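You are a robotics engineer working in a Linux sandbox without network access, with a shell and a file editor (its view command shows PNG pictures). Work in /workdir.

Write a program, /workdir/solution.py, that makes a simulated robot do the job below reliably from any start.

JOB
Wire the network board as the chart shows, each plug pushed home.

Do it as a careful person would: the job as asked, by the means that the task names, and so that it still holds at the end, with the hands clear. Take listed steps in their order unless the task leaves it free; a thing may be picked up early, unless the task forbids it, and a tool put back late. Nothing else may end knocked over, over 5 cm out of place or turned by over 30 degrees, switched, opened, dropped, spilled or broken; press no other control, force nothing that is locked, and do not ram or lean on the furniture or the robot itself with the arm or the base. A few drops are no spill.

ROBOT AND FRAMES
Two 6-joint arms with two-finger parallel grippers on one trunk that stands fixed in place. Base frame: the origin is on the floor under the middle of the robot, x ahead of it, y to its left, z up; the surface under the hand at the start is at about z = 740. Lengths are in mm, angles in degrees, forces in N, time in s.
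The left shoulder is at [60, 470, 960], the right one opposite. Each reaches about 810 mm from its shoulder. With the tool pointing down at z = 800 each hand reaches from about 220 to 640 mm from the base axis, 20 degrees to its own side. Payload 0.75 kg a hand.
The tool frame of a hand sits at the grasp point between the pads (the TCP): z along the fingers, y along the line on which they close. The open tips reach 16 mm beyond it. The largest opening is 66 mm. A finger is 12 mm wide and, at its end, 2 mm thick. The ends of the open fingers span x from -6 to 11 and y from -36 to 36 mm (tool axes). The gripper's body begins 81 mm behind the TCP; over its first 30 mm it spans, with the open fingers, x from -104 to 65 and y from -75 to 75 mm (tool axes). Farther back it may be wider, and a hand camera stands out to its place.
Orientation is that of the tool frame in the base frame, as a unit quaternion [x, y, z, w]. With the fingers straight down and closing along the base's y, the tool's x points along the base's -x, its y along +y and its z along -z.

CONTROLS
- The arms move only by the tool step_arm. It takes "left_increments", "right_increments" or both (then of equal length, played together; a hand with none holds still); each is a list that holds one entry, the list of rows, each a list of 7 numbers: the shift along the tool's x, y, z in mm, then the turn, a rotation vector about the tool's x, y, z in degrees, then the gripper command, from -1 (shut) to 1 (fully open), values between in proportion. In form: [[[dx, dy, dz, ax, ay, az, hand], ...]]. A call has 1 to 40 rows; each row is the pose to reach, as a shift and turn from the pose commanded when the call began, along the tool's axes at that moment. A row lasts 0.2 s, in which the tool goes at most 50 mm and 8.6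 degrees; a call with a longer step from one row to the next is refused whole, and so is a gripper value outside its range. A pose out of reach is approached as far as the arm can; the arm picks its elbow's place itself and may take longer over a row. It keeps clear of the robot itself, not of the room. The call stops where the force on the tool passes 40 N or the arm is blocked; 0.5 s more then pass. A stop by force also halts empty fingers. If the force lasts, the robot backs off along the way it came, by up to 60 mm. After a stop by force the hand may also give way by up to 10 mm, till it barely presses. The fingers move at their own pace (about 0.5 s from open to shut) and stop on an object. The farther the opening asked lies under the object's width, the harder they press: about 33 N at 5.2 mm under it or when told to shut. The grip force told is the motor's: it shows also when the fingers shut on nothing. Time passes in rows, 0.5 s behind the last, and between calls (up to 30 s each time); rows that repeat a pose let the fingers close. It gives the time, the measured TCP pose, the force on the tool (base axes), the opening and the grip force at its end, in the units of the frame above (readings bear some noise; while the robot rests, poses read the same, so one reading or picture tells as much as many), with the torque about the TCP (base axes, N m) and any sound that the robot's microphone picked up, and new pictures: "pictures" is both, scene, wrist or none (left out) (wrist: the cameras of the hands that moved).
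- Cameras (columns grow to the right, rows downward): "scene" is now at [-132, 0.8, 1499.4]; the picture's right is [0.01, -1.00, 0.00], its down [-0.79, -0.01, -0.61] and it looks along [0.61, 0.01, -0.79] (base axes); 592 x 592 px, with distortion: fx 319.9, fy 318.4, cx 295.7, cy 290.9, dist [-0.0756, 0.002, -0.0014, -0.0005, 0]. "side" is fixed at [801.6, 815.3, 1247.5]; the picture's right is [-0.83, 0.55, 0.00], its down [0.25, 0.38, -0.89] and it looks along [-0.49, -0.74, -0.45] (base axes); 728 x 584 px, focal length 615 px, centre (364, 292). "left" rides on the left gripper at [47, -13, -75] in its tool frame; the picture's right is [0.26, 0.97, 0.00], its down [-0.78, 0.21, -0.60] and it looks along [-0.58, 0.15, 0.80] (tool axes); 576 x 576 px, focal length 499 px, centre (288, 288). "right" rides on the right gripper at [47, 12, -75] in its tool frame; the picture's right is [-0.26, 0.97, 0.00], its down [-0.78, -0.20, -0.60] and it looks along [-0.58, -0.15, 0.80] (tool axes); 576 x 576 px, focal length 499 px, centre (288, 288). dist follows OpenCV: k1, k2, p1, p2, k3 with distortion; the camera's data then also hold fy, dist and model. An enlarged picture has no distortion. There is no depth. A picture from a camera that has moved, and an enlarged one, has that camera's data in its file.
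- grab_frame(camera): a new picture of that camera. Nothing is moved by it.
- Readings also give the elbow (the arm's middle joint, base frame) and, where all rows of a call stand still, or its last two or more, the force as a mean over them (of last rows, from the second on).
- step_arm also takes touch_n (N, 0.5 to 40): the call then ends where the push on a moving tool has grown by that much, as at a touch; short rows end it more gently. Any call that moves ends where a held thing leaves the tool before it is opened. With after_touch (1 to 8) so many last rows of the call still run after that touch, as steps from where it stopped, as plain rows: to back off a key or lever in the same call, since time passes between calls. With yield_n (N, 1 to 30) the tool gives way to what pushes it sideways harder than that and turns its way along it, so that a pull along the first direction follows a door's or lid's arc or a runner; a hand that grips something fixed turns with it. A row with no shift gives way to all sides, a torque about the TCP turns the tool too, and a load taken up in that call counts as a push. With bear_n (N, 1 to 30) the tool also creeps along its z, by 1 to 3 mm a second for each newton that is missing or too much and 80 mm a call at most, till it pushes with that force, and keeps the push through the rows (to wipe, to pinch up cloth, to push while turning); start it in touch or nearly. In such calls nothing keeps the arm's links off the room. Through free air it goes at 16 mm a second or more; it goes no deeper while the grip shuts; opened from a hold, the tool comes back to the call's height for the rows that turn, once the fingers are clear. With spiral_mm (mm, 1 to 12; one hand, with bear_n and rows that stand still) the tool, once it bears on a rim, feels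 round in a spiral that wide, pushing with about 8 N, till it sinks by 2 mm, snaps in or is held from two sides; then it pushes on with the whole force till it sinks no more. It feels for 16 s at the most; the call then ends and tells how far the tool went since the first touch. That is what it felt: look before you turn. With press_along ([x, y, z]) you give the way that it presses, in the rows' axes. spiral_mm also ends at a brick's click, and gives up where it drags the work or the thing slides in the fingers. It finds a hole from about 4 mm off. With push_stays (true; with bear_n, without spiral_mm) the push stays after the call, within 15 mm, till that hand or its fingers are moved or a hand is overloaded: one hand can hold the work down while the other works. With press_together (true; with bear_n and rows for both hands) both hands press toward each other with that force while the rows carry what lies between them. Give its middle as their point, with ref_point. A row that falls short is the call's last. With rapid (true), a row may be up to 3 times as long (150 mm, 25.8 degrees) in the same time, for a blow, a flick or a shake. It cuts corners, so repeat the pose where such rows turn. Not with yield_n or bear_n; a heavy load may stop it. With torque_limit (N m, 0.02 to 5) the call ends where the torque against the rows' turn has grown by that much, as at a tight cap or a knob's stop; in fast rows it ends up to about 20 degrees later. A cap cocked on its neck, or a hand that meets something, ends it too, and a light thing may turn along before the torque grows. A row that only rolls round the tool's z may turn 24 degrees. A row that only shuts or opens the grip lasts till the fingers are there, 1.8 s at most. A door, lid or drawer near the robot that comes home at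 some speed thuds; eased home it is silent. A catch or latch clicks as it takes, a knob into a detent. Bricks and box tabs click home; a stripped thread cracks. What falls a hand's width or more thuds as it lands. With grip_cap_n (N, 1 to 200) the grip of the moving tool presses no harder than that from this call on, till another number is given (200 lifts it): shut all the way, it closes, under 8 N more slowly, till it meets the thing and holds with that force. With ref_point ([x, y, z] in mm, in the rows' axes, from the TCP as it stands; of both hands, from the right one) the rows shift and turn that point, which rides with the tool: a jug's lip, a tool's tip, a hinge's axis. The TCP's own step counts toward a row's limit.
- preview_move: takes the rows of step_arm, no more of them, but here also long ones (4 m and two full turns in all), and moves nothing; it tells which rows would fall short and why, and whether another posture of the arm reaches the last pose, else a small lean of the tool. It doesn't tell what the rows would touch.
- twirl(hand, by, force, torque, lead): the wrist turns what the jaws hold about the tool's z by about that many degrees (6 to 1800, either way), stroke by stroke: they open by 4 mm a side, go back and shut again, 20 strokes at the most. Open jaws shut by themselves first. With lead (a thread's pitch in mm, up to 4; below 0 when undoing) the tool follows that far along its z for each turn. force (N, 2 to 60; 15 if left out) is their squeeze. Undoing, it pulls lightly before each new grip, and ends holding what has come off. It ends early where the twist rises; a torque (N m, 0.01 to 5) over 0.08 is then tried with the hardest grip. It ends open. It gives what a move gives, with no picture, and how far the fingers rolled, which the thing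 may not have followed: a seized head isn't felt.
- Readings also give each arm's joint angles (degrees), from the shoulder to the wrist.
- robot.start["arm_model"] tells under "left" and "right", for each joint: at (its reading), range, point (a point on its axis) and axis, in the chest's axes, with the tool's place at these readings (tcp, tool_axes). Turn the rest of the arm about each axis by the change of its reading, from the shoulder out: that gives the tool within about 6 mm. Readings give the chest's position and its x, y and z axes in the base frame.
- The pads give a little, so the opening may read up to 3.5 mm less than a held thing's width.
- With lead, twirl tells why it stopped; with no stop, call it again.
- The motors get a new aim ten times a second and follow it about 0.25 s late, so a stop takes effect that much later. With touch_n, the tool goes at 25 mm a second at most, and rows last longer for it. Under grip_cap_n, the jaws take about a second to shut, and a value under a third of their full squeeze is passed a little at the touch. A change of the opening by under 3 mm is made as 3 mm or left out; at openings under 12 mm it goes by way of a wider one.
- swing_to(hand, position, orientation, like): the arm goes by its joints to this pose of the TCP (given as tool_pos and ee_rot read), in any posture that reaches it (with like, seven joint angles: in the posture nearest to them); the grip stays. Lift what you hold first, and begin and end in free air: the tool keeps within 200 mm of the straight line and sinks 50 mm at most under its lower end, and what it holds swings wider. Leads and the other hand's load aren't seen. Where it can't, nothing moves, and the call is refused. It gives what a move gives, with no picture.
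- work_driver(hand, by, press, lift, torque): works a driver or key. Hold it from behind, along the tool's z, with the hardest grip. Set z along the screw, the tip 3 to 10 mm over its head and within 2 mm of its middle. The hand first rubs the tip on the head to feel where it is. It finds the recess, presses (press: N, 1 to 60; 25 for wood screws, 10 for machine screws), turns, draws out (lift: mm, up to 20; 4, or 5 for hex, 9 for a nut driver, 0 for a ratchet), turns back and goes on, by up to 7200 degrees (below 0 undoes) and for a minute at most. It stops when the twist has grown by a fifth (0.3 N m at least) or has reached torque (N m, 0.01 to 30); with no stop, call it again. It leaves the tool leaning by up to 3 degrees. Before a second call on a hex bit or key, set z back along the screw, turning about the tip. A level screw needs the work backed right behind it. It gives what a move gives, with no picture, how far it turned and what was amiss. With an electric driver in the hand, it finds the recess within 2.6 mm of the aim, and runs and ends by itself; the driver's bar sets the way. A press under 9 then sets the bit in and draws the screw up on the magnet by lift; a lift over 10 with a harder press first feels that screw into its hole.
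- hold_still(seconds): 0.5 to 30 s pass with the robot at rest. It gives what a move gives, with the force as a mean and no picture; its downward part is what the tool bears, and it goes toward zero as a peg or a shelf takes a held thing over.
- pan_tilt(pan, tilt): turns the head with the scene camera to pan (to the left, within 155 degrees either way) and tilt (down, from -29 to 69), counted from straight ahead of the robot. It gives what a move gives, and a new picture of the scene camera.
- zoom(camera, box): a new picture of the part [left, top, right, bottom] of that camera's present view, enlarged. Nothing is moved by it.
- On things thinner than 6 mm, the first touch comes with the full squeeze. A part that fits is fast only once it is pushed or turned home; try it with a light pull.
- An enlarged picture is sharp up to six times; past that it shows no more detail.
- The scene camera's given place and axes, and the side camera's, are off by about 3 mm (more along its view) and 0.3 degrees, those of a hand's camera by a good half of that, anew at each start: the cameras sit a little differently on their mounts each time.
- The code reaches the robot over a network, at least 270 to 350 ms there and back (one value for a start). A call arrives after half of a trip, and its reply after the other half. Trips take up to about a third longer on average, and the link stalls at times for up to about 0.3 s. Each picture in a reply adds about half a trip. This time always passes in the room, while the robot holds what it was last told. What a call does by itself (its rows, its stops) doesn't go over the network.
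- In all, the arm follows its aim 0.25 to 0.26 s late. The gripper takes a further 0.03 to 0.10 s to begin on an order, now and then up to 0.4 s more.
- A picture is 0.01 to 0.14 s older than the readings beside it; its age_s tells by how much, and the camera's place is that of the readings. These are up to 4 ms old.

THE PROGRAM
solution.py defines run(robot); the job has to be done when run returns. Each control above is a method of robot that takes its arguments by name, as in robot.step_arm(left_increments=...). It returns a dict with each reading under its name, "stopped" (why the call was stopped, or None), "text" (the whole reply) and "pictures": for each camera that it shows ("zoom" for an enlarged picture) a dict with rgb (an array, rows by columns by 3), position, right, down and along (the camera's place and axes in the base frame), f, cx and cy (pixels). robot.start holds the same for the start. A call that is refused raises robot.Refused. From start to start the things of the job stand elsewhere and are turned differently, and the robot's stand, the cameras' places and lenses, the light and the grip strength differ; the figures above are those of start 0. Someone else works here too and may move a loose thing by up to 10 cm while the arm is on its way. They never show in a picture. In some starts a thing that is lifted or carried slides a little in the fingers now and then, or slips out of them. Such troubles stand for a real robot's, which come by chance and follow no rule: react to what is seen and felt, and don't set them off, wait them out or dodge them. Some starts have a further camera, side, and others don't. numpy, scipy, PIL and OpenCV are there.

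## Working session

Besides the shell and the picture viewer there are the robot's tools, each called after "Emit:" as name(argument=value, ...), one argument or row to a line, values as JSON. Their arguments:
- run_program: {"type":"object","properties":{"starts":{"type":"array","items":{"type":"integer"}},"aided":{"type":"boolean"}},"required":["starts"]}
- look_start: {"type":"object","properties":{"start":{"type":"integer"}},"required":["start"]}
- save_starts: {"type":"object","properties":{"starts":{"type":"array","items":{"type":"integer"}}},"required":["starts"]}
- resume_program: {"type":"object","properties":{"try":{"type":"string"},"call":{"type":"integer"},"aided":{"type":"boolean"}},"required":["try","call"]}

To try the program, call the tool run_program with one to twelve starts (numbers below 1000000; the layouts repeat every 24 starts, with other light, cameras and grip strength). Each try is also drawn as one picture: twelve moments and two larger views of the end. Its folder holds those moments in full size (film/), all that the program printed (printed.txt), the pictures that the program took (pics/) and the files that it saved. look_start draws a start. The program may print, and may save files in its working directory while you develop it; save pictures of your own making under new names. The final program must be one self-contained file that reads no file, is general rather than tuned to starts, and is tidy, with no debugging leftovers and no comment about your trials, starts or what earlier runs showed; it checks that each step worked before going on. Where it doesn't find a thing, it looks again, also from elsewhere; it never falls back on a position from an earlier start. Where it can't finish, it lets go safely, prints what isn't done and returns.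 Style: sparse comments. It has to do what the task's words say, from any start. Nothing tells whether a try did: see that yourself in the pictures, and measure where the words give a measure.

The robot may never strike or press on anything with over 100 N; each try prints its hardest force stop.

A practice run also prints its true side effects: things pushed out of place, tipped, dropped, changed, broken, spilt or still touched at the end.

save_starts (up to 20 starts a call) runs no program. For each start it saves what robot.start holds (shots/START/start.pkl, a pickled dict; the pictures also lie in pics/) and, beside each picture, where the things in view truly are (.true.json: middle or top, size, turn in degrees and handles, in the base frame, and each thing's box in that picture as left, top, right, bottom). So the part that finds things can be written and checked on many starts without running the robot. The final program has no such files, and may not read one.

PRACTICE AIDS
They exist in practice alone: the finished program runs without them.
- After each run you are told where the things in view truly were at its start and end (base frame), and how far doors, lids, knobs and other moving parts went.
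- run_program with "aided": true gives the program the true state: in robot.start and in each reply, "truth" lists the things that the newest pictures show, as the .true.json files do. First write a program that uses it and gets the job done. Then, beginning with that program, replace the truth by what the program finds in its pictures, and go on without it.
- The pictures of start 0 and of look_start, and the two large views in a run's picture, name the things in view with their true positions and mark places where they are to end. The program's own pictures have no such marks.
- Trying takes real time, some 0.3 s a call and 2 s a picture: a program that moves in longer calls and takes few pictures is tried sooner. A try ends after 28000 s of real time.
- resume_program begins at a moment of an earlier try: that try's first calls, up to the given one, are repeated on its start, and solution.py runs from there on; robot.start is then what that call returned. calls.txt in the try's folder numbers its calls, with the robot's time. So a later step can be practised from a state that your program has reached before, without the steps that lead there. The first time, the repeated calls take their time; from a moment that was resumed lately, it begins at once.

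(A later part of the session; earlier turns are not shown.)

```bash
cd /workdir && cat src/f_survey.py
```

```text
# ---------------------------------------------------------------- looking over the table

CABLE_LENGTH = 440
MAP_CORNER, MAP_SIZE = np.array([100, -650]), (620, 1300)  # the top view has one pixel to the millimetre
MAP_POINTS = np.dstack([np.indices(MAP_SIZE).transpose(1, 2, 0) + MAP_CORNER, np.full(MAP_SIZE, TABLE_Z + 6)])
WORKING_AREA = (np.abs(MAP_POINTS[..., :2]) < (580, 550)).all(2)


def mirrored(side):
    return np.float32(side + [(x, -y) for x, y in side[::-1]])


# How the plugs look in the top view, round the middle of the body.
POWER_OUTLINE = mirrored([(20, 2.5), (13, 3), (12, 7), (-12, 7), (-13, 5.5), (-25, 3.2), (-70, 2.8)])
NETWORK_OUTLINE = mirrored([(15, 5), (12, 9.5), (-12, 9.5), (-15, 5.2), (-25, 3.5), (-70, 3.2)])


def scene_views(rig, pan, tilt):
    """Enlarged pictures of the head's camera that together show the table before the robot."""
    scene = View(rig.call("pan_tilt", pan=pan, tilt=tilt)["pictures"]["scene"])
    corners = [(x, y, z) for x, z in ((205, TABLE_Z), (670, TABLE_Z + 40)) for y in (-590, 590)]
    pixels = scene.project(corners)
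    (left, top), (right, bottom) = np.clip([pixels.min(0), pixels.max(0)], 0, len(scene.rgb) - 1).astype(int).tolist()
    side = bottom - top
    lefts = np.linspace(left, right - side, int(np.ceil((right - left) / (side - 12)))).astype(int).tolist()
    return [View(rig.call("zoom", camera="scene", box=[x, top, x + side, bottom])["pictures"]["zoom"]) for x in lefts]


def fit_board(views, edges, place):
    fit = Fit(views, lambda *_: edges, lambda x: board_pose(place + x), [30, 30, 10], None, (12, 8, 6, 4, 3, 3))
    return place + fit.x, fit.support()


def find_board(views, board, *guesses):
    """Tries the board's edges at every place and heading; gives the best (x, y, heading) and its support."""
    edges = board.only(slice(None, None, 3))
    spots = np.array([(x, y, 0) for x in range(360, 680, 7) for y in range(-200, 201, 7)])
    scores = {yaw: np.zeros(len(spots)) for yaw in range(-18, 19, 2)}
    for view in views:
        field = np.ascontiguousarray(gradients(view, 4).transpose(1, 2, 0))
        for yaw, score in scores.items():
            _, normal = edges.seen(view, inverse(view.pose) @ board_pose((510, 0, yaw)))
            (a, b), either = normal.T, edges.sign == 0
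            weights = np.stack([edges.sign * a, edges.sign * b, either * (a * a - b * b), either * 2 * a * b], 1)
            for point, weight in zip(carry(board_pose((0, 0, yaw)), edges.points), weights):
                score += sample(field, view.project(spots + point)) @ weight
    best = sorted(scores, key=lambda yaw: -scores[yaw].max())[:3]
    places = [*guesses, *(np.r_[spots[scores[yaw].argmax(), :2], yaw] for yaw in best)]
    for _ in range(2):
        place, support = max((fit_board(views, board, place) for place in places), key=lambda fit: fit[1])
        places = place + [(0, 0, 0), (-6, 0, 0), (6, 0, 0), (0, 0, 1.5), (0, 0, -1.5)]
    return place, support


def sticks_out(views, socket):
    """How unlike a plug's body the socket's mouth looks: a plug that is not home shows its nose there."""
    view = min(views, key=lambda view: norm(view.project(socket[:3, 3]) - len(view.rgb) / 2))
    square = patch((-1, 0, 1), (-1, 0, 1))
    mouth, body = (sample(view.rgb, view.project(carry(socket @ shift(x), square))) for x in (-1.5, -14))
    return norm(mouth.mean(0) - body.mean(0))


def top_view(views):
    """The table's colours, each from the view that has the spot nearest its middle, and whether any view shows it."""
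    colours, best = np.ones(MAP_POINTS.shape, np.float32), np.zeros(MAP_SIZE, np.float32)
    for view in views:
        pixels = view.project(MAP_POINTS)
        inside = sample(cv2.distanceTransform(np.uint8(view.free), cv2.DIST_L1, 3), pixels)
        if inside.any():
            rgb = sample(view.rgb, pixels)
            colours[inside > best] = rgb[inside > best] / np.percentile(rgb[inside > 0], 65, axis=0)
            best = np.maximum(best, inside)
    return colours, best > 0


def ramp(values, low, high):
    return np.clip((values - low) / (high - low), 0, 1)


def patch(xs, ys):
    return np.array([(x, y, 0) for x in xs for y in ys], float)


def on_map(layer, points):
    return sample(layer, (np.asarray(points)[..., :2] - MAP_CORNER)[..., ::-1])


def stroke(course, width):
    """A layer of the top view that marks a course."""
    pixels = np.int32(np.rint(np.asarray(course) - MAP_CORNER))[:, ::-1]
    return cv2.polylines(np.zeros(MAP_SIZE, np.float32), [np.ascontiguousarray(pixels)], False, 1, width)


def hide_blocks(view, pose, blocks):
    for block in blocks:
        corners = carry(pose, [(x, y, z) for x in block[:, 0] for y in block[:, 1] for z in block[:, 2]])
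        outline = cv2.convexHull(np.float32(view.project(np.maximum(corners, (100, -900, TABLE_Z)))))
        view.hide(outline[:, 0])


class Chart:
    """A top view of the table: how much each spot looks like a lead of each colour, and which spots are seen."""

    def __init__(self, head_views, hand_views=()):
        self.eye = head_views[0].pose[:3, 3]
        (colours, shown), (close, shown_close) = top_view(head_views), top_view(hand_views)
        taken = shown_close & (cv2.erode(np.uint8(shown), np.ones((81, 1))) == 0) & (MAP_POINTS[..., 0] < 300)
        colours[taken], shown = close[taken], shown | taken
        self.colours = colours  #D
        table = cv2.resize(cv2.medianBlur(np.uint8(np.minimum(160 * colours[::4, ::4], 255)), 25), MAP_SIZE[::-1])
        dim = np.uint8(~shown | (colours.max(2) < 0.42))
        self.seen = np.float32(shown & (cv2.dilate(cv2.erode(dim, np.ones((25, 25))), np.ones((29, 29))) == 0))
        red, green, blue = ratio = ((160 * colours + 4) / (np.float32(table) + 4)).transpose(2, 0, 1)
        scale = ratio.max(0) + 0.15
        self.layers = {"blue": ramp(np.minimum(blue - red, 2 * (blue - green)) / scale, 0.2, 0.4),
                       "yellow": ramp((np.minimum(red, green) - blue) / scale, 0.25, 0.45),
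                       "green": ramp((green - np.maximum(red, blue)) / scale, 0.08, 0.18)}
        coloured = cv2.dilate(np.max(list(self.layers.values()), 0), np.ones((3, 3)))
        self.layers["black"] = ramp(ratio.max(0), 0.65, 0.42) * ramp((red - blue) / scale, 0.25, 0.1) * (1 - coloured)
        for layer in self.layers.values():
            layer *= self.seen
        self.clutter = np.maximum(coloured, self.layers["black"] * (1 - cv2.dilate(coloured, np.ones((15, 15)))))
        self.open = cv2.erode(self.seen, np.ones((71, 71)))

    def covered(self, colour):
        """Where a lead of this colour could lie without showing."""
        others = [layer for name, layer in self.layers.items() if name not in (colour, "black")]
        return cv2.dilate(np.max(others + [1 - self.seen], 0), np.ones((3, 3)))

    def apparent(self, point):
        """Where a point above the table shows in the top view."""
        return (self.eye + (point - self.eye) * (MAP_POINTS[0, 0, 2] - self.eye[2]) / (point[2] - self.eye[2]))[:2]

    def true_pose(self, plug):
        """A network plug is found by its lit top, which shows beyond where the plug lies."""
        top = plug.middle + (0, 0, 5 * (plug.shape is NETWORK))
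        return shift(*top[:2] - self.apparent(top)) @ plug.pose

    def crossings(self, plug, colour):
        """The points of the plug's cable that a network lead of this colour crosses over."""
        course = np.linspace(plug.cable[:-1], plug.cable[1:], 8, endpoint=False).reshape(-1, 2)
        points = course[on_map(self.layers[colour] - self.layers[plug.colour], course) > 0.5]
        return points if colour != "black" and len(points) > 3 else points[:0]

    def meets(self, plug, colour):
        """Whether a lead of this colour comes close to the plug's cable."""
        return (on_map(cv2.dilate(self.layers[colour] * self.clutter, np.ones((33, 33))), plug.cable) > 0.7).sum() > 1

    def shows_cable(self, plug):
        """Whether the cable behind this plug shows, as far as it is not covered."""
        layer = cv2.dilate(np.maximum(self.layers[plug.colour], self.covered(plug.colour)), np.ones((11, 11)))
        behind = [self.apparent(carry(plug.pose, (-back, 0, -2))) for back in range(32, 52, 3)]
        return on_map(layer, behind).mean() > 0.5

    def crowding(self, pose, inner):
        """How much lies where fingers would come down, on each side of a thing that reaches out to inner."""
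        sides = np.outer((1, -1), np.arange(inner, inner + 9, 2))
        return np.array([on_map(self.clutter, carry(pose, patch(range(-9, 10, 3), side))).mean() for side in sides])


class Plug:
    """One end of a lead: loose on the table, or seated in a socket. `cable` is its cable's course in the top view;
    `trust` grows with each survey that finds it with the same mate."""

    def __init__(self, colour, pose, likeness=1.0, socket=None):
        self.colour, self.pose, self.likeness, self.socket = colour, pose, likeness, socket
        self.shape = POWER if colour == "black" else NETWORK
        self.cable, self.trust = np.zeros((0, 2)), 20

    @property
    def middle(self):
        return carry(self.pose, (-self.shape.body / 2, 0, 0))

    @property
    def yaw(self):
        return heading(self.pose[:3, 0])

    def length_to(self, points):
        """How much of its cable lies before the first of these points."""
        return Trace.STEP * cKDTree(self.cable).query(points)[1].min() if len(points) and len(self.cable) else np.inf

    def remoteness(self, other):
        """How unlikely it is that the other plug has moved to this one's place; under 1 if it has hardly stirred."""
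        if other.socket is not None:
            return 0 if self.socket == other.socket else np.inf
        return np.log(1 + (norm(self.middle - other.middle) / 10) ** 2 + (wrap(self.yaw - other.yaw) / 30) ** 2)


def find_plugs(chart, colour, refuted):
    """What looks like a loose plug of this colour and has not proved to be none, likeliest first."""
    shape, outline = (POWER, POWER_OUTLINE) if colour == "black" else (NETWORK, NETWORK_OUTLINE)
    filled = cv2.morphologyEx(chart.layers[colour], cv2.MORPH_CLOSE, np.ones((3, 3)))
    spots = np.argwhere((cv2.blur(filled, (11, 11)) > 0.68) & WORKING_AREA) + MAP_CORNER
    maybe = np.maximum(filled, 0.4 * chart.covered(colour))
    points = patch(range(-46, 33, 2), range(-16, 17, 2))
    depth = np.array([cv2.pointPolygonTest(outline, point[:2].tolist(), True) for point in points])
    points, depth = points[depth > -8], depth[depth > -8]
    weights = np.clip(depth / 2, -0.6, 1) / np.clip(depth / 2, 0, 1).sum()
    yaws = np.arange(0, 360, 5)
    lopsided = weights[:, None] * (1 + 0.6 * np.outer(np.sign(points[:, 1]) * (depth < 0), (1, -1)))  # for a neighbour
    scores = np.array([(on_map(maybe, spots[:, None] + carry(turn(z=yaw), points)[:, :2]) @ lopsided).max(1)
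                       for yaw in yaws])
    for plug in refuted:
        scores[np.ix_(abs(wrap(yaws - plug.yaw)) < 40, norm(spots - plug.middle[:2]) < 10)] = 0
    plugs = []
    while scores.size and scores.max() > 0.42:
        way, spot = np.unravel_index(scores.argmax(), scores.shape)
        pose = shift(*spots[spot], TABLE_Z + shape.height / 2) @ turn(z=yaws[way]) @ shift(shape.body / 2)
        runs_on = max(on_map(filled, carry(pose @ turn(z=yaw), patch(range(12, 40, 2), [side]))).mean()
                      for yaw in range(-30, 31, 6) for side in (-3, 0, 3))
        plugs.append(Plug(colour, pose, scores.max() - 0.25 * runs_on ** 2))
        scores[:, cKDTree(carry(pose, patch(range(-36, -3, 4), [0]))[:, :2]).query(spots)[0] < 9] = 0
    return sorted((plug for plug in plugs if plug.likeness > 0.35), key=lambda plug: -plug.likeness)


class Trace:
    """A beam search along everything that may be the cable behind a plug, favouring smooth courses."""
    STEP = 8

    def __init__(self, chart, plug, ridge, length=1.2 * CABLE_LENGTH):
        self.start, self.yaw = self.origin(chart, plug), plug.yaw
        states = np.array([[*self.start, plug.yaw + 180, 0, 0, 0]])  # x, y, heading, bend, cost, parent
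        self.steps = [states]
        for _ in range(int(length / self.STEP)):
            parent = np.arange(len(states)).repeat(9)
            x, y, yaw, bent, cost, _ = states[parent].T
            bend = 0.7 * bent + np.tile([-26, -15, -8, -3, 0, 3, 8, 15, 26], len(states))
            step = self.STEP * np.stack([np.cos(np.radians(yaw + bend)), np.sin(np.radians(yaw + bend))], 1)
            at = np.stack([x, y], 1) + step
            astray = 2 - on_map(ridge, at) - on_map(ridge, at - step / 2)
            cost += 1.5 * astray + (bend / 45) ** 2 + ((bend - bent) / 20) ** 2
            states = np.c_[at, yaw + bend, bend, cost, parent][np.argsort(cost)]
            hidden = on_map(chart.seen, states) < 0.5
            states = np.r_[self.thin(states[~hidden], (2.5, 2.5, 8))[:400], self.thin(states[hidden], (9, 9, 25))[:700]]
            self.steps.append(states)

    @staticmethod
    def origin(chart, plug):
        return chart.apparent(carry(plug.pose, (-plug.shape.tail, 0, 0)))

    @staticmethod
    def thin(states, cell):
        return states[np.sort(np.unique(np.rint(states[:, :3] / cell) @ (1e6, 1e3, 1), return_index=True)[1])]

    def best(self, ending):
        """The cost and course of the best cable of about the right length; ending(states) rates where it ends."""
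        costs = [states[:, 4] + ending(states) + ((count * self.STEP - CABLE_LENGTH) / 18) ** 2
                 for count, states in enumerate(self.steps)]
        last = int(np.argmin([cost.min() for cost in costs]))
        index, course = costs[last].argmin(), []
        for states in self.steps[last::-1]:
            course.append(states[index, :2])
            index = int(states[index, 5])
        return costs[last].min(), np.array(course[::-1])

    def arrival(self, states):
        return (norm(states[:, :2] - self.start) / 6) ** 2 + (wrap(states[:, 2] - self.yaw) / 25) ** 2


def shared_steps(course, other):
    """For how many steps two courses run together, beyond what a crossing accounts for."""
    between = np.r_[other, (other[1:] + other[:-1]) / 2]
    return max(0, (cKDTree(between).query(course)[0] < 3.5).sum() - 3) if len(course) and len(other) else 0


def best_choice(options, count, needed):
    """The cheapest set of at most count options (cost, plugs, course) that share no plug and hold the needed ones."""
    best = 1e3 * len(needed), []
    for index, option in enumerate(options if count else []):
        cost, plugs, course = option
        rest = [(dear + (2 if len(plugs + others) == 4 else 0.5) * shared_steps(course, way), others, way)
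                for dear, others, way in options[index + 1:] if count > 1 and not set(others) & set(plugs)]
        more, chosen = best_choice(rest, count - 1, needed - set(plugs))
        if cost + more < best[0]:
            best = cost + more, [option] + chosen
    return best


def recall(plugs, earlier, count):
    """The earlier lead of each plug, where the likeliest moves of all plugs leave little doubt.
    A plug that was not seen then may turn up anywhere."""
    places = [(old, lead) for lead in earlier + [[]] * (count - len(earlier)) for old in (lead + [None, None])[:2]]
    costs = np.array([[plug.remoteness(old) if old else 6 for old, _ in places] for plug in plugs])
    costs = np.minimum(0, costs - [[13 * np.clip(plug.likeness, 0.4, 0.85) - 2.9] for plug in plugs])
    best, known = linear_sum_assignment(costs), {}
    for row, column in zip(*best):
        (old, lead), without = places[column], costs.copy()
        without[row, [other is lead for _, other in places]] = 0
        if old and without[linear_sum_assignment(without)].sum() > costs[best].sum() + 1.5:
            known[plugs[row]] = lead
            if plugs[row].remoteness(old) > 1:
                lead[0].trust = min(lead[0].trust, 25)
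    return known


def rate_leads(chart, plugs, ridge, known):
    """Every plug alone and every pair as (cost, plugs, course); pairs that were found earlier resist being parted."""
    traces = {plug: Trace(chart, plug, ridge) for plug in plugs}
    bond = Counter({plug: known[plug][0].trust for plug, mate in permutations(known, 2) if known[plug] is known[mate]})
    for index, plug in enumerate(plugs):
        untraced = 66 if plug.shape is POWER else 45
        in_the_open = chart.open * (30 - 25 * cv2.dilate(chart.covered(plug.colour), np.ones((31, 31))))
        cost, plug.cable = traces[plug].best(partial(on_map, in_the_open))
        yield np.clip(cost, 12, 30) - 60 * plug.likeness + bond[plug] / 2, [plug], plug.cable
        for other in [other for other in plugs[index + 1:] if other.socket is None]:
            cost, course = traces[plug].best(traces[other].arrival)
            along, beside, _ = carry(inverse(plug.pose), other.pose[:3, 3])
            twins = abs(along) < 10 and abs(beside) < 52 and abs(wrap(plug.yaw - other.yaw)) < 18
            memory = max(bond[plug], bond[other])
            if plug in known and other in known:
                memory = -8 if known[plug] is known[other] else max(25, memory)
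            merit = 60 * (plug.likeness + other.likeness) + (6 if known else 15) * twins
            yield min(cost, untraced) - merit + memory, [plug, other], course if cost < untraced else course[:0]


def find_leads(chart, colour, count, finished, seated, earlier, refuted, lenient=False):
    """Up to count unfinished leads of a colour, each as its one or two known plugs, a seated one first.
    The finished leads, then the clearest, claim their cable before the others are traced.
    If lenient and only one plug of this colour is missing, the likeliest thing left over is taken for it."""
    out_of_sight = ndimage.distance_transform_edt(1 - chart.seen) * np.where(MAP_POINTS[..., 0] < 300, 1, 4)
    unseen = (0.88 - 0.25 * chart.seen) * chart.covered(colour) * ramp(out_of_sight, 200, 30)
    ridge = np.float32(np.maximum(ramp(cv2.GaussianBlur(chart.layers[colour], (0, 0), 1.5), 0, 0.85), unseen))
    ends = seated + [plug for lead in finished for plug in lead]
    for plug in ends:
        ridge -= 4 * stroke([chart.apparent(plug.middle)] * 2, 26)
    loose = [plug for plug in find_plugs(chart, colour, refuted)
             if all(norm(plug.middle[:2] - Trace.origin(chart, end)) > 16 for end in ends)]
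    plugs, leads = seated + loose[:2 * count + 2], []

    def claim(course):
        ridge[...] *= 1 - 0.45 * stroke(course, 6) * chart.seen
        for plug in plugs:
            if plug.likeness < 0.65 and (norm(course - plug.middle[:2]) < 8).any():
                plug.likeness -= 0.25

    for one, other in finished:
        claim(Trace(chart, one, ridge).best(Trace(chart, other, ridge, 0).arrival)[1])
    earlier = [lead for lead in earlier if lead[0].colour == colour
               and not any(end.socket == lead[0].socket for pair in finished for end in pair)]
    known = recall(plugs, earlier, count) if plugs else {}
    while len(leads) < count:
        options = [option for option in rate_leads(chart, plugs, ridge, known) if option[0] < 0]
        options.sort(key=lambda option: option[0])
        _, chosen = best_choice(options, count - len(leads), set(seated) & set(plugs))
        if not chosen:
            break
        _, lead, course = chosen[0]
        lead[0].cost = _ + 60 * sum(p.likeness for p in lead)  #D
        plugs = [plug for plug in plugs if plug not in lead]
        leads.append(lead)
        before = [known[plug] for plug in lead if plug in known]
        if len(before) == 2 and before[0] is before[1]:
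            lead[0].trust = min(before[0][0].trust + 10, 70)
        if len(course):
            lead[-1].cable, lead[0].cable = course[::-1], course
            claim(course)
    if lenient and sum(map(len, leads)) == 2 * count - 1:
        min(leads, key=len).extend([plug for plug in plugs if plug.likeness > 0.45][:1])
    return leads
```

```bash
cd /workdir && cat src/g_job.py
```

```text
# ---------------------------------------------------------------- the job

SOCKET_NAMES = ("modem 9 V", "modem LAN", "router WAN", "router 12 V", "router LAN 1", "router LAN 2",
                "battery 9 V", "battery 12 V", "battery 5 V", "drive LAN", "drive 5 V", "hub LAN")
# The wiring chart: each lead's colour with its left and right socket, and a rank that keeps loose plugs uncovered.
# The black lead nearest to the board makes way for the network leads: one end goes in, the other waits aside.
IN_THE_WAY = ("black", 8, 10)
WIRES = {IN_THE_WAY: 0, ("green", 5, 11): 30, ("yellow", 4, 9): 35, ("blue", 1, 2): 130,
         ("black", 3, 7): 190, ("black", 0, 6): 210}
LINKED_RANK, ASIDE_RANK = 80, 250
MIDDLE, ASIDE = patch(range(260, 480, 12), range(-330, 331, 15)), patch((440, 460), (-495, -510))
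HEAD_ANGLES = ((0, 52), (0, 52), (5, 56), (-5, 47))
FAULTS = (Setback, ValueError, cv2.error)  # a fit may break down on a picture that shows too little
Step = namedtuple("Step", "cost wire name plug action")


def is_left_hand(plug, lead):
    """Whether this is the left one of a lead's plugs, seen from their cable."""
    apart = lead[-1].middle - lead[0].middle
    ahead = lead[0].pose[:3, 0] + lead[-1].pose[:3, 0] if abs(apart[1]) < 150 else (1, 0, 0)
    return (np.cross(ahead, apart)[2] < 0) == (plug is lead[0])


def is_aside(plug):
    return norm(plug.middle[:2] - ASIDE[0, :2]) < 80


def opening_cost(plug, socket, lead, left, right):
    """How ill it suits to begin a lead with this plug and socket. The right-hand plug goes first, or the lead wraps
    round itself. A network lead that has to cross the table is made fast in its nearer socket before it does,
    by the plug that could otherwise slide over the table's edge."""
    left_hand = is_left_hand(plug, lead)
    if plug.shape is NETWORK and SOCKET_Y[right] < 0 and min(end.middle[1] for end in lead) > 0:
        return 10 * (left_hand != (plug.colour == "green")) + 40 * (socket == right)
    return 3 * (socket == left) + 7 * (left_hand != (socket == left))


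def resting_place(chart, arm, grip, taker, yaw, tether, length=CABLE_LENGTH, spots=MIDDLE):
    """The tool's pose for laying a plug down clear of the leads, heading about yaw, well within the taker's reach."""
    board = arm.rig.board
    poses = np.array([shift(x, y, TABLE_Z + 7) @ turn(z=yaw + more)
                      for x, y, _ in spots for more in (-40, -20, 0, 20, 40)])
    at, ahead = poses[:, :3, 3], poses[:, :3, 0]
    room = ndimage.distance_transform_edt((chart.clutter < 0.5) & (chart.seen > 0.5)).astype(np.float32)
    room = np.min([on_map(room, at - back * ahead) for back in (-5, 12, 30)], 0)
    cost = (6 * ramp(room, 35, 5) + 8 * ramp(taker.spare(poses @ hold(POWER, 30)), 120, -120)
            + np.abs(wrap(heading(ahead.T) - yaw)) / 30 + 2 * ramp(carry(inverse(board), at)[:, 0], -130, -70))
    near_edge = ramp((at - 100 * ahead)[:, 0], 280, 180) + ramp(at[:, 0], 310, 260)
    if tether is None:
        cost += 3 * near_edge + 3 * ramp((at - 250 * ahead)[:, 0], 260, 140)
    else:
        cost += near_edge + 30 * ramp(norm((poses @ grip)[:, :3, 3] - tether.middle), length - 100, length + 50)
    tools = (poses @ grip)[np.argsort(cost)]
    for tool in tools[arm.spare(tools) > 15][:300]:
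        if clearance(tool, PICK_OPENING, arm.rig) > 8 and is_handy(arm, tool):
            log('rest at', ypr(tool @ inverse(grip)))  #D
            return tool
    raise Setback("there is no place to lay the plug down")


def drawing_place(arm, pose, grip, trailing, tether, length):
    """The tool's pose to which a cable, gripped at this pose, is drawn to bring the plug that trails into the open."""
    spots = carry(arm.rig.board @ shift(z=8), patch((-90, -115, -140), range(-400, 401, 20)))
    back = unit((pose[:3, 3] - spots) * (1, 1, 0))
    cost = np.abs((spots + trailing * back)[:, 0] - 330) + 0.1 * np.abs(spots[:, 1] - 150 * arm.outward)
    if tether is not None:
        cost += 5 * np.maximum(0, norm(spots - tether.middle) + 50 - length)
    for index in np.argsort(cost):
        tool = shift(*spots[index]) @ turn(z=heading(back[index])) @ grip
        if clearance(tool, PICK_OPENING, arm.rig) > 8 and is_handy(arm, tool):
            log('draw to', ypr(tool @ inverse(grip)), trailing, length)  #D
            return tool
    raise Setback("there is no place to draw the cable to")


def is_handy(arm, tool):
    return can_reach(arm, tool, shift(z=75) @ tool) and abs(arm.posture(tool)[4]) > STRAIGHT + 3


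class Job:
    def __init__(self, robot):
        self.rig = Rig(robot)
        self.place = self.chart = self.wire = None
        self.leads, self.refuted, self.seated = [], [], {}
        self.entered, self.snapped, self.caught, self.ready = set(), set(), set(), set()
        self.tries, self.failures = Counter(), 0

    def calibrate(self, arm):
        """Learns the camera's mount and the joints' offsets from three looks at the board."""
        rig, sound = self.rig, []
        arm.set_grip(66)
        for x, y, z, yaw, pitch in ((-100, 200, 110, 0, 25), (-100, 270, 110, -30, 25), (-70, 130, 80, 5, 35)):
            tool = rig.board @ shift(x, y * arm.outward, z) @ aim(yaw * arm.outward, pitch)
            if can_reach(arm, tool):
                arm.travel(tool, look=True, rest=1)
                if sound or arm.find_mount():
                    sound.append(rig.sight_board(arm, arm.view(rig.now["pictures"][arm.side]), 80).support() > 0.45)
        log('calibrate', arm.side, sound, arm.offsets, rig.state[12:])  #D
        park(arm)
        if sum(sound) < 2:
            raise Setback(f"the {arm.side} hand's camera does not see the board")
        self.ready.add(arm)

    def track_board(self, views):
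        self.rig.filled = list(self.entered)
        place, support = find_board(views, self.rig.edges, *([] if self.place is None else [self.place]))
        log('board seen', place, support, self.rig.state[12:])  #D
        if support < 0.4:
            raise Setback("the board is not seen")
        if self.place is None:
            self.rig.state[12:] = self.place = place
        elif (np.abs(place - self.place) > (3, 3, 0.5)).any():
            self.rig.state[12:] += place - self.place
            self.rig.cover[12:, 12:] += np.diag([9, 9, 0.3])
            if norm((place - self.place)[:2]) > 8:
                self.rig.snags = 0
            self.place = place
        return board_pose(place)

    def hand_views(self):
        """Looks with the hands' cameras at the strip of table that the robot hides from its head."""
        views = []
        for arm in self.rig.arms:
            arm.set_grip(66)
            for y in (480, 310, 140):
                tool = shift(290, y * arm.outward, 920) @ aim(-105 * arm.outward, -10)
                if can_reach(arm, tool):
                    views.append(arm.travel(tool, look=True, rest=1))
            park(arm)
        return views

    def survey(self, attempt=0):
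        """Finds the board, checks the seated plugs and pairs up the loose ones; later attempts look from elsewhere."""
        rig = self.rig
        views = scene_views(rig, *HEAD_ANGLES[attempt % len(HEAD_ANGLES)])
        board = self.track_board(views)
        proud = {socket: sticks_out(views, socket_pose(board, socket)) for socket in self.snapped}
        for arm in rig.arms:
            if arm not in self.ready:
                self.calibrate(arm)
        for view in views:
            view.pose = shift(*rig.state[12:14] - self.place[:2]) @ view.pose
        ends = [Plug(colour, socket_pose(rig.board, socket), socket=socket)
                for colour, *sockets in WIRES for socket in sockets if socket in self.entered]
        close = self.hand_views() if attempt else []
        for view in views + close:
            for pose, blocks in ((shift(5), PLATE), (rig.board, BOARD_BLOCKS), (rig.board @ shift(25), BASKET)):
                hide_blocks(view, pose, blocks)
        self.chart = chart = Chart(views, close)
        self.seated = {plug.socket: plug for plug in ends if chart.shows_cable(plug)}
        log('proud', max(zip(proud.values(), proud), default=0))  #D
        if rig.pops and proud:
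            self.snapped.remove(max(proud, key=lambda socket: proud[socket] if socket in self.seated else np.inf))
        rig.filled, rig.pops = list(self.seated), 0
        leads = []
        for colour in chart.layers:
            wires = [self.ends(wire) for wire in WIRES if wire[0] == colour]
            done, begun = [ends for ends in wires if len(ends) == 2], [ends[0] for ends in wires if len(ends) == 1]
            if len(done) < len(wires):
                leads += find_leads(chart, colour, len(wires) - len(done), done, begun, self.leads, self.refuted,
                                    lenient=self.failures > 0 and self.failures % 2 == 0)
        self.leads = leads
        debug_survey(self)  #D

    def ends(self, wire):
        return [self.seated[socket] for socket in wire[1:] if socket in self.seated]

    def open_wires(self):
        return [wire for wire in WIRES if not set(wire[1:]) <= self.snapped & set(self.seated)]

    def take(self, plug, arm, pitch, lean):
        crowded = self.chart.crowding(plug.pose @ shift(-13), plug.shape.height / 2 + 5).mean() > 0.12
        opening = PICK_OPENING if not crowded and abs(lean) < 10 else 15 if plug.shape is POWER else 23
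        return pick(arm, plug.shape, self.chart.true_pose(plug), pitch, lean, opening)

    def is_under(self, lead):
        return any(len(self.chart.crossings(lead[0], colour)) for colour, *_ in self.open_wires())

    def wrapping_cost(self, plug, tether):
        """Linked leads come apart if the plug whose cable lies on top is lifted first; the other would add a turn."""
        cost = 0
        for other, *_ in self.leads if plug.shape is NETWORK else ():
            if (other.socket is None) == (tether is None):
                under = plug.length_to(self.chart.crossings(plug, other.colour))
                over = plug.length_to(self.chart.crossings(other, plug.colour))
                cost = max(cost, 15 * (under < over) + 12 * (under < 130))
        return cost

    def free(self, plug, arm):
        """A loose network lead goes forward before it is turned, so that it stays on the table.
        One that lies under a finished lead is drawn out first, or it would wrap round that."""
        (x, y, _), lead = plug.middle, next(lead for lead in self.leads if plug in lead)
        if plug.shape is POWER or lead[0].socket is not None:
            return
        spots = [(max(x, foremost(self.rig)), y, TABLE_Z + 115)]
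        covered = any(self.chart.meets(plug, wire[0]) for wire in WIRES if len(self.ends(wire)) == 2)
        safe = len(lead) == 2 and not self.is_under(lead) and min(carry(end.pose, (150, 0, 0))[0] for end in lead) > 270
        if covered and safe and arm is self.rig.left:
            spots[:0] = [(ahead, min(y + 140, 500), TABLE_Z + up) for up in (280, 240, 200) for ahead in (420, 470)]
        log('free', covered, safe, spots[:1])  #D
        hoist(arm, spots)

    def plug_in(self, plug, socket, mate, arm, pitches, pitch, lean):
        load = self.take(plug, arm, pitch, lean)
        self.free(plug, arm)
        way, ahead = (np.sign(socket - mate), 345) if mate in self.seated else (1, foremost(self.rig))
        for _ in range(2):
            if plug.shape is NETWORK and not (load.upright and min(pitches) - 4 < load.pitch < max(pitches) + 4):
                load = regrip(load, pitches[0], way, ahead)
        if not load.upright:
            raise Setback("the plug could not be turned upright")
        self.push(socket, partial(insert, load, socket))
        plug.pose = socket_pose(self.rig.board, socket)

    def push(self, socket, action):
        """Runs an action that leaves a plug in the socket, and notes whether it was heard to snap home."""
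        snaps = self.rig.snaps
        self.snapped.discard(socket)
        try:
            action()
            self.entered.add(socket)
        except Missing:
            self.entered.discard(socket)
            raise
        finally:
            if self.rig.snaps > snaps:
                self.snapped.add(socket)
                self.entered.add(socket)
                self.rig.snags = 0

    def tow(self, plug, arm, pitch, lean, behind, taker, tether, spots):
        """Moves a plug, held by its body or just behind it, to where the arm that is to push it in can take it."""
        yaw = np.clip(plug.yaw, -70, 70) if taker is arm or plug.shape is NETWORK else 75 * taker.outward
        grip = shift(-behind) @ hold(plug.shape, pitch)
        tool = resting_place(self.chart, arm, shift(z=plug.shape.height / 2 - 7) @ grip, taker,
                             yaw if spots is MIDDLE else -25, tether, spots=spots)
        if behind:
            grasp(arm, plug.shape, self.chart.true_pose(plug), pitch, lean, 13, behind)
            lift_cable(arm)
        else:
            self.take(plug, arm, pitch, lean)
        self.free(plug, arm)
        put_down(arm, tool)
        plug.pose = tool @ inverse(grip)

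    def drag(self, colour, course, taker, tether):
        """Draws a plug that cannot be gripped into the open by its cable; the course begins at that plug."""
        for index in range(2, len(course) - 15):
            yaw = heading(course[index - 1] - course[index + 1])
            pose = shift(*course[index], TABLE_Z + 7) @ turn(z=yaw)
            shown = on_map(self.chart.layers[colour], course[index - 1:index + 2]).min()
            if shown < 0.5 or self.chart.crowding(pose, 9).mean() > 0.05:
                continue
            trailing, length = 25 + index * Trace.STEP, (len(course) - index) * Trace.STEP
            for arm, flip, pitch in product((taker, taker.other), (0, 180), (10, 30)):
                grip = aim(flip, pitch) @ inverse(FINGERTIP)
                tool = pose @ shift(z=-7) @ grip
                descent = [shift(z=up) @ tool for up in range(0, 101, 25)]
                if all(clearance(at, PICK_OPENING, self.rig) > 8 and can_reach(arm, at)
                       and abs(arm.posture(at)[4]) > STRAIGHT for at in descent):
                    if trailing > 90:
                        goal = drawing_place(arm, pose, grip, trailing, tether, length)
                    else:
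                        yaw -= np.clip(yaw - np.clip(yaw, -70, 70), -90, 90)
                        behind = shift(-trailing, 0, -4) @ grip
                        goal = resting_place(self.chart, arm, behind, taker, yaw, tether, length)
                    take_cable(arm, colour, pose @ shift(z=-7), grip)
                    if tether and trailing > 90:
                        hoist(arm, [tether.middle + (back, 0, np.clip(length - 80, 60, 170)) for back in (-70, -120)])
                    return put_down(arm, goal)
        raise Setback("the cable offers no free place to grip")

    def let_go(self):
        """Empties both hands, laying down a plug that is held, and takes them out of the way."""
        for arm in sorted(self.rig.arms, key=lambda arm: arm.load is not None):
            load, arm.load = arm.load, None
            if arm.holding and arm.pose[2, 3] > TABLE_Z + 30 and (load or arm.taken_at is not None):
                if load:
                    arm.glide(load.tool(load.pose @ shift(-20)), afresh=True)
                    grip = hold(load.shape, np.clip(load.pitch, -30, 45))
                    tool = resting_place(self.chart, arm, grip, arm, 70, next(iter(self.ends(self.wire)), None))
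                else:
                    tool, arm.taken_at = shift(z=3) @ arm.taken_at, None
                put_down(arm, tool)
            if arm.read("opening") < PICK_OPENING - 3:
                arm.jaws(PICK_OPENING)
            if hands_apart(arm.pose, arm.other.pose) < 60:
                arm.glide(arm.pose @ shift(z=-60), pace=15, afresh=True)
            arm.taken_at = None
            park(arm)

    def crowding_cost(self, plug):
        return 20 * self.chart.crowding(plug.pose @ shift(-13), plug.shape.height / 2 + 6).mean()

    def tows(self, plug, arms, detour, *goal):
        """The ways (cost, name, action) to lay this plug down elsewhere."""
        by_body = "tow", 0, detour + self.crowding_cost(plug)
        beside_boot = np.sort(self.chart.crowding(plug.pose @ shift(-plug.shape.tail), 7))
        by_boot = "pull", plug.shape.tail - 10, 6 + beside_boot @ (25, 2.5)
        for arm, (name, behind, dear) in product(arms, (by_body, by_boot)):
            for cost, *grip in grips(arm, plug.shape, plug.pose @ shift(-behind), TOW_PITCHES)[:1]:
                yield dear + cost / 4, name, partial(self.tow, plug, arm, *grip, behind, *goal)

    def moves(self, plug, socket, mate, tether):
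        """The ways (cost, name, action) to bring this plug nearer to its socket."""
        pushers, moves = find_pushers(self.rig, socket), []
        if not pushers:
            return []
        taker, crowd = next(iter(pushers)), self.crowding_cost(plug)
        for arm, pitches in pushers.items():
            picks = grips(arm, plug.shape, plug.pose, pitches if plug.shape is POWER else REGRIP_PITCHES)
            for cost, *grip in picks[:1]:
                moves.append((crowd + cost / 4 + (arm is not taker), f"plug in {arm.side}",
                              partial(self.plug_in, plug, socket, mate, arm, pitches, *grip)))
        detour = 6 if moves else 0
        if plug.shape is NETWORK and tether is None and abs(SOCKET_Y[socket]) > abs(SOCKET_Y[mate]) and moves:
            return []  # the inner end goes first, or the cable would not reach to where the hands meet
        moves += self.tows(plug, self.rig.arms, detour, taker, tether, MIDDLE)
        drag = partial(self.drag, plug.colour, plug.cable, taker, tether)
        return moves + [(-6 if socket in self.caught else 9, "drag", drag)]

    def rank(self, wire, leads):
        """A lead that is begun is finished first; but linked leads are both made fast before either is led across."""
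        if not self.ends(wire):
            return -8 if wire == self.wire else WIRES[wire]
        if wire[0] != "black" and any(map(self.is_under, leads)):
            return LINKED_RANK - 5 * (wire == self.wire)
        return ASIDE_RANK if wire == IN_THE_WAY else -8

    def pushes(self, wire):
        """The steps that push on a plug which is in its socket but not known to be home."""
        for end in self.ends(wire):
            pushers = {} if end.socket in self.snapped else find_pushers(self.rig, end.socket)
            for arm, pitches in pushers.items():
                name, action = (end.socket, f"push {arm.side}"), partial(push_again, arm, end.shape, end.socket)
                if self.tries[name] < 3:
                    yield Step(-14, wire, name, None, partial(self.push, end.socket, partial(action, pitches[0])))

    def steps(self, wire):
        """All that could be done next for this wire."""
        yield from self.pushes(wire)
        (colour, left, right), ends = wire, self.ends(wire)
        if len(ends) == 2:
            return
        tether, fast = (ends[0], ends[0].socket) if ends else (None, None)
        leads = [lead for lead in self.leads if lead[0].colour == colour and lead[0].socket == fast]
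        rank = self.rank(wire, leads)
        if wire != IN_THE_WAY and not tether and self.ends(IN_THE_WAY):
            leads = [lead for lead in leads if not any(map(is_aside, lead))] or leads
        elif wire == IN_THE_WAY:
            leads = [lead for lead in leads if any(map(is_aside, lead))] or leads
        wraps = {plug: self.wrapping_cost(plug, tether) for lead in leads for plug in lead if plug is not tether}
        farthest = max((plug.middle[0] for lead in leads if len(lead) == 2 for plug in lead), default=0)
        for lead in leads:
            base = rank + (abs(farthest - max(plug.middle[0] for plug in lead)) / 8 if farthest else 0)
            for plug, socket in product(lead, (left, right)):
                if plug is tether or socket in self.seated:
                    continue
                order = wraps[plug] + (0 if tether else opening_cost(plug, socket, lead, left, right))
                moves = self.moves(plug, socket, left + right - socket, tether)
                if wire == IN_THE_WAY and not tether:
                    if any(map(is_aside, lead)):
                        order = 40 * (socket == left or is_aside(plug))
                    else:
                        moves = self.tows(plug, [self.rig.right], 0, self.rig.right, None, ASIDE)
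                for cost, name, action in moves:
                    yield Step(base + order + cost, wire, (socket, name), plug, action)
            if lead == [tether]:
                socket = left + right - tether.socket
                for taker in list(find_pushers(self.rig, socket))[:1]:
                    action = partial(self.drag, colour, tether.cable[::-1], taker, tether)
                    yield Step(rank + 6, wire, (socket, "drag"), None, action)
        if self.tries[left, "look"] < 3:
            yield Step(rank + (18 + min(wraps.values()) if farthest else 3), wire, (left, "look"), None, None)

    def price(self, step):
        """What has been tried grows dearer, and at last gives way to other work."""
        return step.cost + 3.5 * self.tries[step.name] + 50 * max(0, self.tries[step.name] - 5)

    def work(self):
        """Surveys the table and takes the cheapest step, over and over."""
        attempt = 0
        for _ in range(70):
            step = None
            try:
                self.let_go()
                self.survey(attempt)
                steps = [step for wire in self.open_wires() for step in self.steps(wire)]
                if not steps:
                    return
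                step = min(steps, key=self.price)
                log('=====', *step.name, step.cost, self.tries[step.name], step.plug and ypr(step.plug.pose)[[0, 1, 3]].round(), step.action and [getattr(a, 'side', a) for a in step.action.args if isinstance(a, (int, Arm))])  #D
                self.wire = step.wire
                self.tries[step.name] += 1
                attempt = 0 if step.action else self.tries[step.name]
                if step.action:
                    self.caught.discard(step.name[0])
                    step.action()
                    self.tries[step.wire[1], "look"] = self.failures = 0
                if attempt != 1:
                    self.refuted = []
            except FAULTS as setback:
                print(f"trying again: {setback}")
                self.failures += 1
                if step is None:
                    attempt += 1
                elif isinstance(setback, Snag):
                    self.caught.add(step.name[0])
                    self.rig.left.load = self.rig.right.load = None
                elif isinstance(setback, Missing) and step.plug:
                    self.refuted.append(step.plug)
                log('SETBACK', setback, '' if isinstance(setback, Setback) else traceback.format_exc())  #D
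                self.tries['all'] += 1  #D
                if self.tries['all'] > 14 or REC.t > 4200: return  #D


def run(robot):
    job = Job(robot)
    job.work()
    for _ in range(3):
        try:
            job.let_go()
            break
        except FAULTS as setback:
            print(f"the hands are not clear yet: {setback}")
    for colour, left, right in job.open_wires():
        print(f"not done: the {colour} lead from {SOCKET_NAMES[left]} to {SOCKET_NAMES[right]}")
    print(f"{len(job.snapped & set(job.seated))} of {len(SOCKET_NAMES)} plugs are home")
```

```bash
cd /workdir && (time python tmp/rq.py 043_start275) 2>&1 | tail -40; cat tmp/fb.py; cat tmp/sm.py
```

```text
275 3 c-3 t20 420,-227 459,-217 | c-4 t20 282,-222 249,-244 | c3 t20 323,-196 363,-197
275 50 c-3 t30 282,-222 249,-243 | c4 t30 323,-197 363,-197 | c21 t20 420,-506 408,-245
275 96 c-3 t40 282,-222 249,-244 | c4 t40 323,-196 363,-197 | c16 t30 #10 417,-505
275 197 c-3 t50 282,-222 249,-243 | c5 t50 323,-196 363,-197 | c15 t40 #10 417,-505
275 245 c-4 t60 282,-222 249,-244 | c15 t50 #10 417,-505 | c4 t60 323,-200 363,-197
275 302 c-4 t70 282,-222 249,-243 | c2 t70 324,-201 363,-196 | c19 t60 #10 417,-505
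275 397 c-3 t70 282,-222 249,-243 | c3 t70 324,-201 361,-197 | c18 t70 #10 417,-505
275 445 c-4 t70 282,-222 249,-243 | c2 t70 324,-201 363,-196 | c17 t70 #10 417,-505
275 505 c-3 t70 282,-222 249,-243 | c16 t70 #10 417,-505 | c11 t35 324,-200 363,-215
275 600 c-3 t70 282,-222 249,-243 | c17 t70 #10 417,-505 | c11 t45 324,-200 363,-218
275 636 c-3 t70 282,-222 249,-243 | c17 t70 #10 417,-505 | c4 t55 324,-200 360,-209
275 727 c-3 t70 282,-222 249,-243 | c18 t70 #10 417,-505 | c11 t65 324,-201 363,-219
275 753 c-3 t70 282,-222 249,-244 | c17 t70 #10 417,-505 | c23 t20 324,-200
275 800 c16 t70 #10 417,-505 | c18 t20 314,53 293,-208 | c19 t20 322,-200
275 846 c17 t70 #10 418,-505 | c16 t20 363,61 305,-189 | c16 t20 315,50
275 901 c18 t70 #10 418,-505 | c26 t30 #3 305,-182 | c16 t20 317,51
275 956 c17 t70 #10 417,-505 | c47 t20 316,53 383,-201
275 1012 c17 t70 #10 417,-505 | c26 t30 #6 384,-201
275 1057 c17 t70 #10 417,-505 | c30 t20 #6
275 1062 c17 t70 #10 417,-505 | c30 t20 #6
275 1104 c17 t70 #10 417,-505 | c33 t20 #6 395,-181
275 1117 c17 t70 #10 417,-505 | c25 t30 #6 395,-181
275 1177 c17 t70 #10 417,-505 | c36 t40 #6 346,83
275 1227 c17 t70 #10 417,-505

real	1m3.498s
user	1m24.905s
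sys	0m1.447s
"""fb.py RUN: surveys of a final-build run -> board place, top-view pictures"""
import sys,os,re,json; sys.path.insert(0,'dev')
from lib import *
R=sys.argv[1]; D='runs/%s/pics/'%R
fs=sorted((int(f.split('_')[0]),f) for f in os.listdir(D) if f.endswith('.png'))
calls=[l.split() for l in open('runs/%s/calls.txt'%R)]
pans=[(int(c[0]),c[1]) for c in calls if c[3]=='pan_tilt']
groups=[]
for n,f in fs:
    if n and 'scene' in f: groups.append([n,[]])
    elif 'zoom' in f: groups[-1][1].append(f)
def ld(f):
    d=json.load(open(D+f[:-3]+'json')); d['rgb']=cv2.imread(D+f)[:,:,::-1]; return d
place=None; ims=[]
for (n,zs),(c,t) in zip(groups,pans):
    V=[View(ld(f)) for f in zs]
    if place is None: place,s=find_board(V,BOARD)
    else:
        p,s=fit_board(V,BOARD,place)
        place,s=(p,s) if s>.7 else find_board(V,BOARD,place)
    print(n,c,t,place,round(s,2),flush=True)
    col,_=top_view(V); im=np.ascontiguousarray(np.uint8(np.clip(col[::-1,::-1,::-1]*190,0,255))[120:570,150:1190])
    cv2.putText(im,'%d/%d %ss'%(n,c,t),(5,25),0,.8,(255,255,255),2); cv2.imwrite('runs/%s/sv%04d.jpg'%(R,c),im)
"""sm.py RUN first last [x0 x1 scale cols]"""
import sys,glob,cv2,numpy as np
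R=sys.argv[1]; a,b=map(int,sys.argv[2:4]); x0,x1=map(int,sys.argv[4:6] or (0,1040)); k=float(sys.argv[6]) if len(sys.argv)>6 else .7; n=int(sys.argv[7]) if len(sys.argv)>7 else 2
ims=[]
for f in sorted(glob.glob('runs/%s/sv*.jpg'%R)):
    if a<=int(f[-8:-4])<=b:
        im=cv2.resize(cv2.imread(f)[:400,x0:x1],None,fx=k,fy=k,interpolation=cv2.INTER_AREA if k<1 else cv2.INTER_CUBIC); cv2.putText(im,f[-8:-4],(5,im.shape[0]-8),0,.7,(0,255,255),2); ims.append(im)
ims+=[ims[0]*0]*(-len(ims)%n)
cv2.imwrite('tmp/m.png',np.vstack([np.hstack(ims[i:i+n]) for i in range(0,len(ims),n)]))
```

```bash
cd /workdir && python tmp/sm.py 043_start275 727 1012 380 1040 1.0 2; ls runs/043_start275 | head -40; cat runs/043_start275/printed.txt
```

```text
calls.txt
film
film.png
pics
printed.txt
solution.py
sv0003.jpg
sv0050.jpg
sv0096.jpg
sv0197.jpg
sv0245.jpg
sv0302.jpg
sv0397.jpg
sv0445.jpg
sv0505.jpg
sv0600.jpg
sv0636.jpg
sv0727.jpg
sv0753.jpg
sv0800.jpg
sv0846.jpg
sv0901.jpg
sv0956.jpg
sv1012.jpg
sv1057.jpg
sv1062.jpg
sv1104.jpg
sv1117.jpg
sv1177.jpg
sv1227.jpg
sv1289.jpg
trying again: the fingers do not hold the plug's body
trying again: the lead has caught on something
trying again: the lead has caught on something
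trying again: the fingers missed the cable
12 of 12 plugs are home
```

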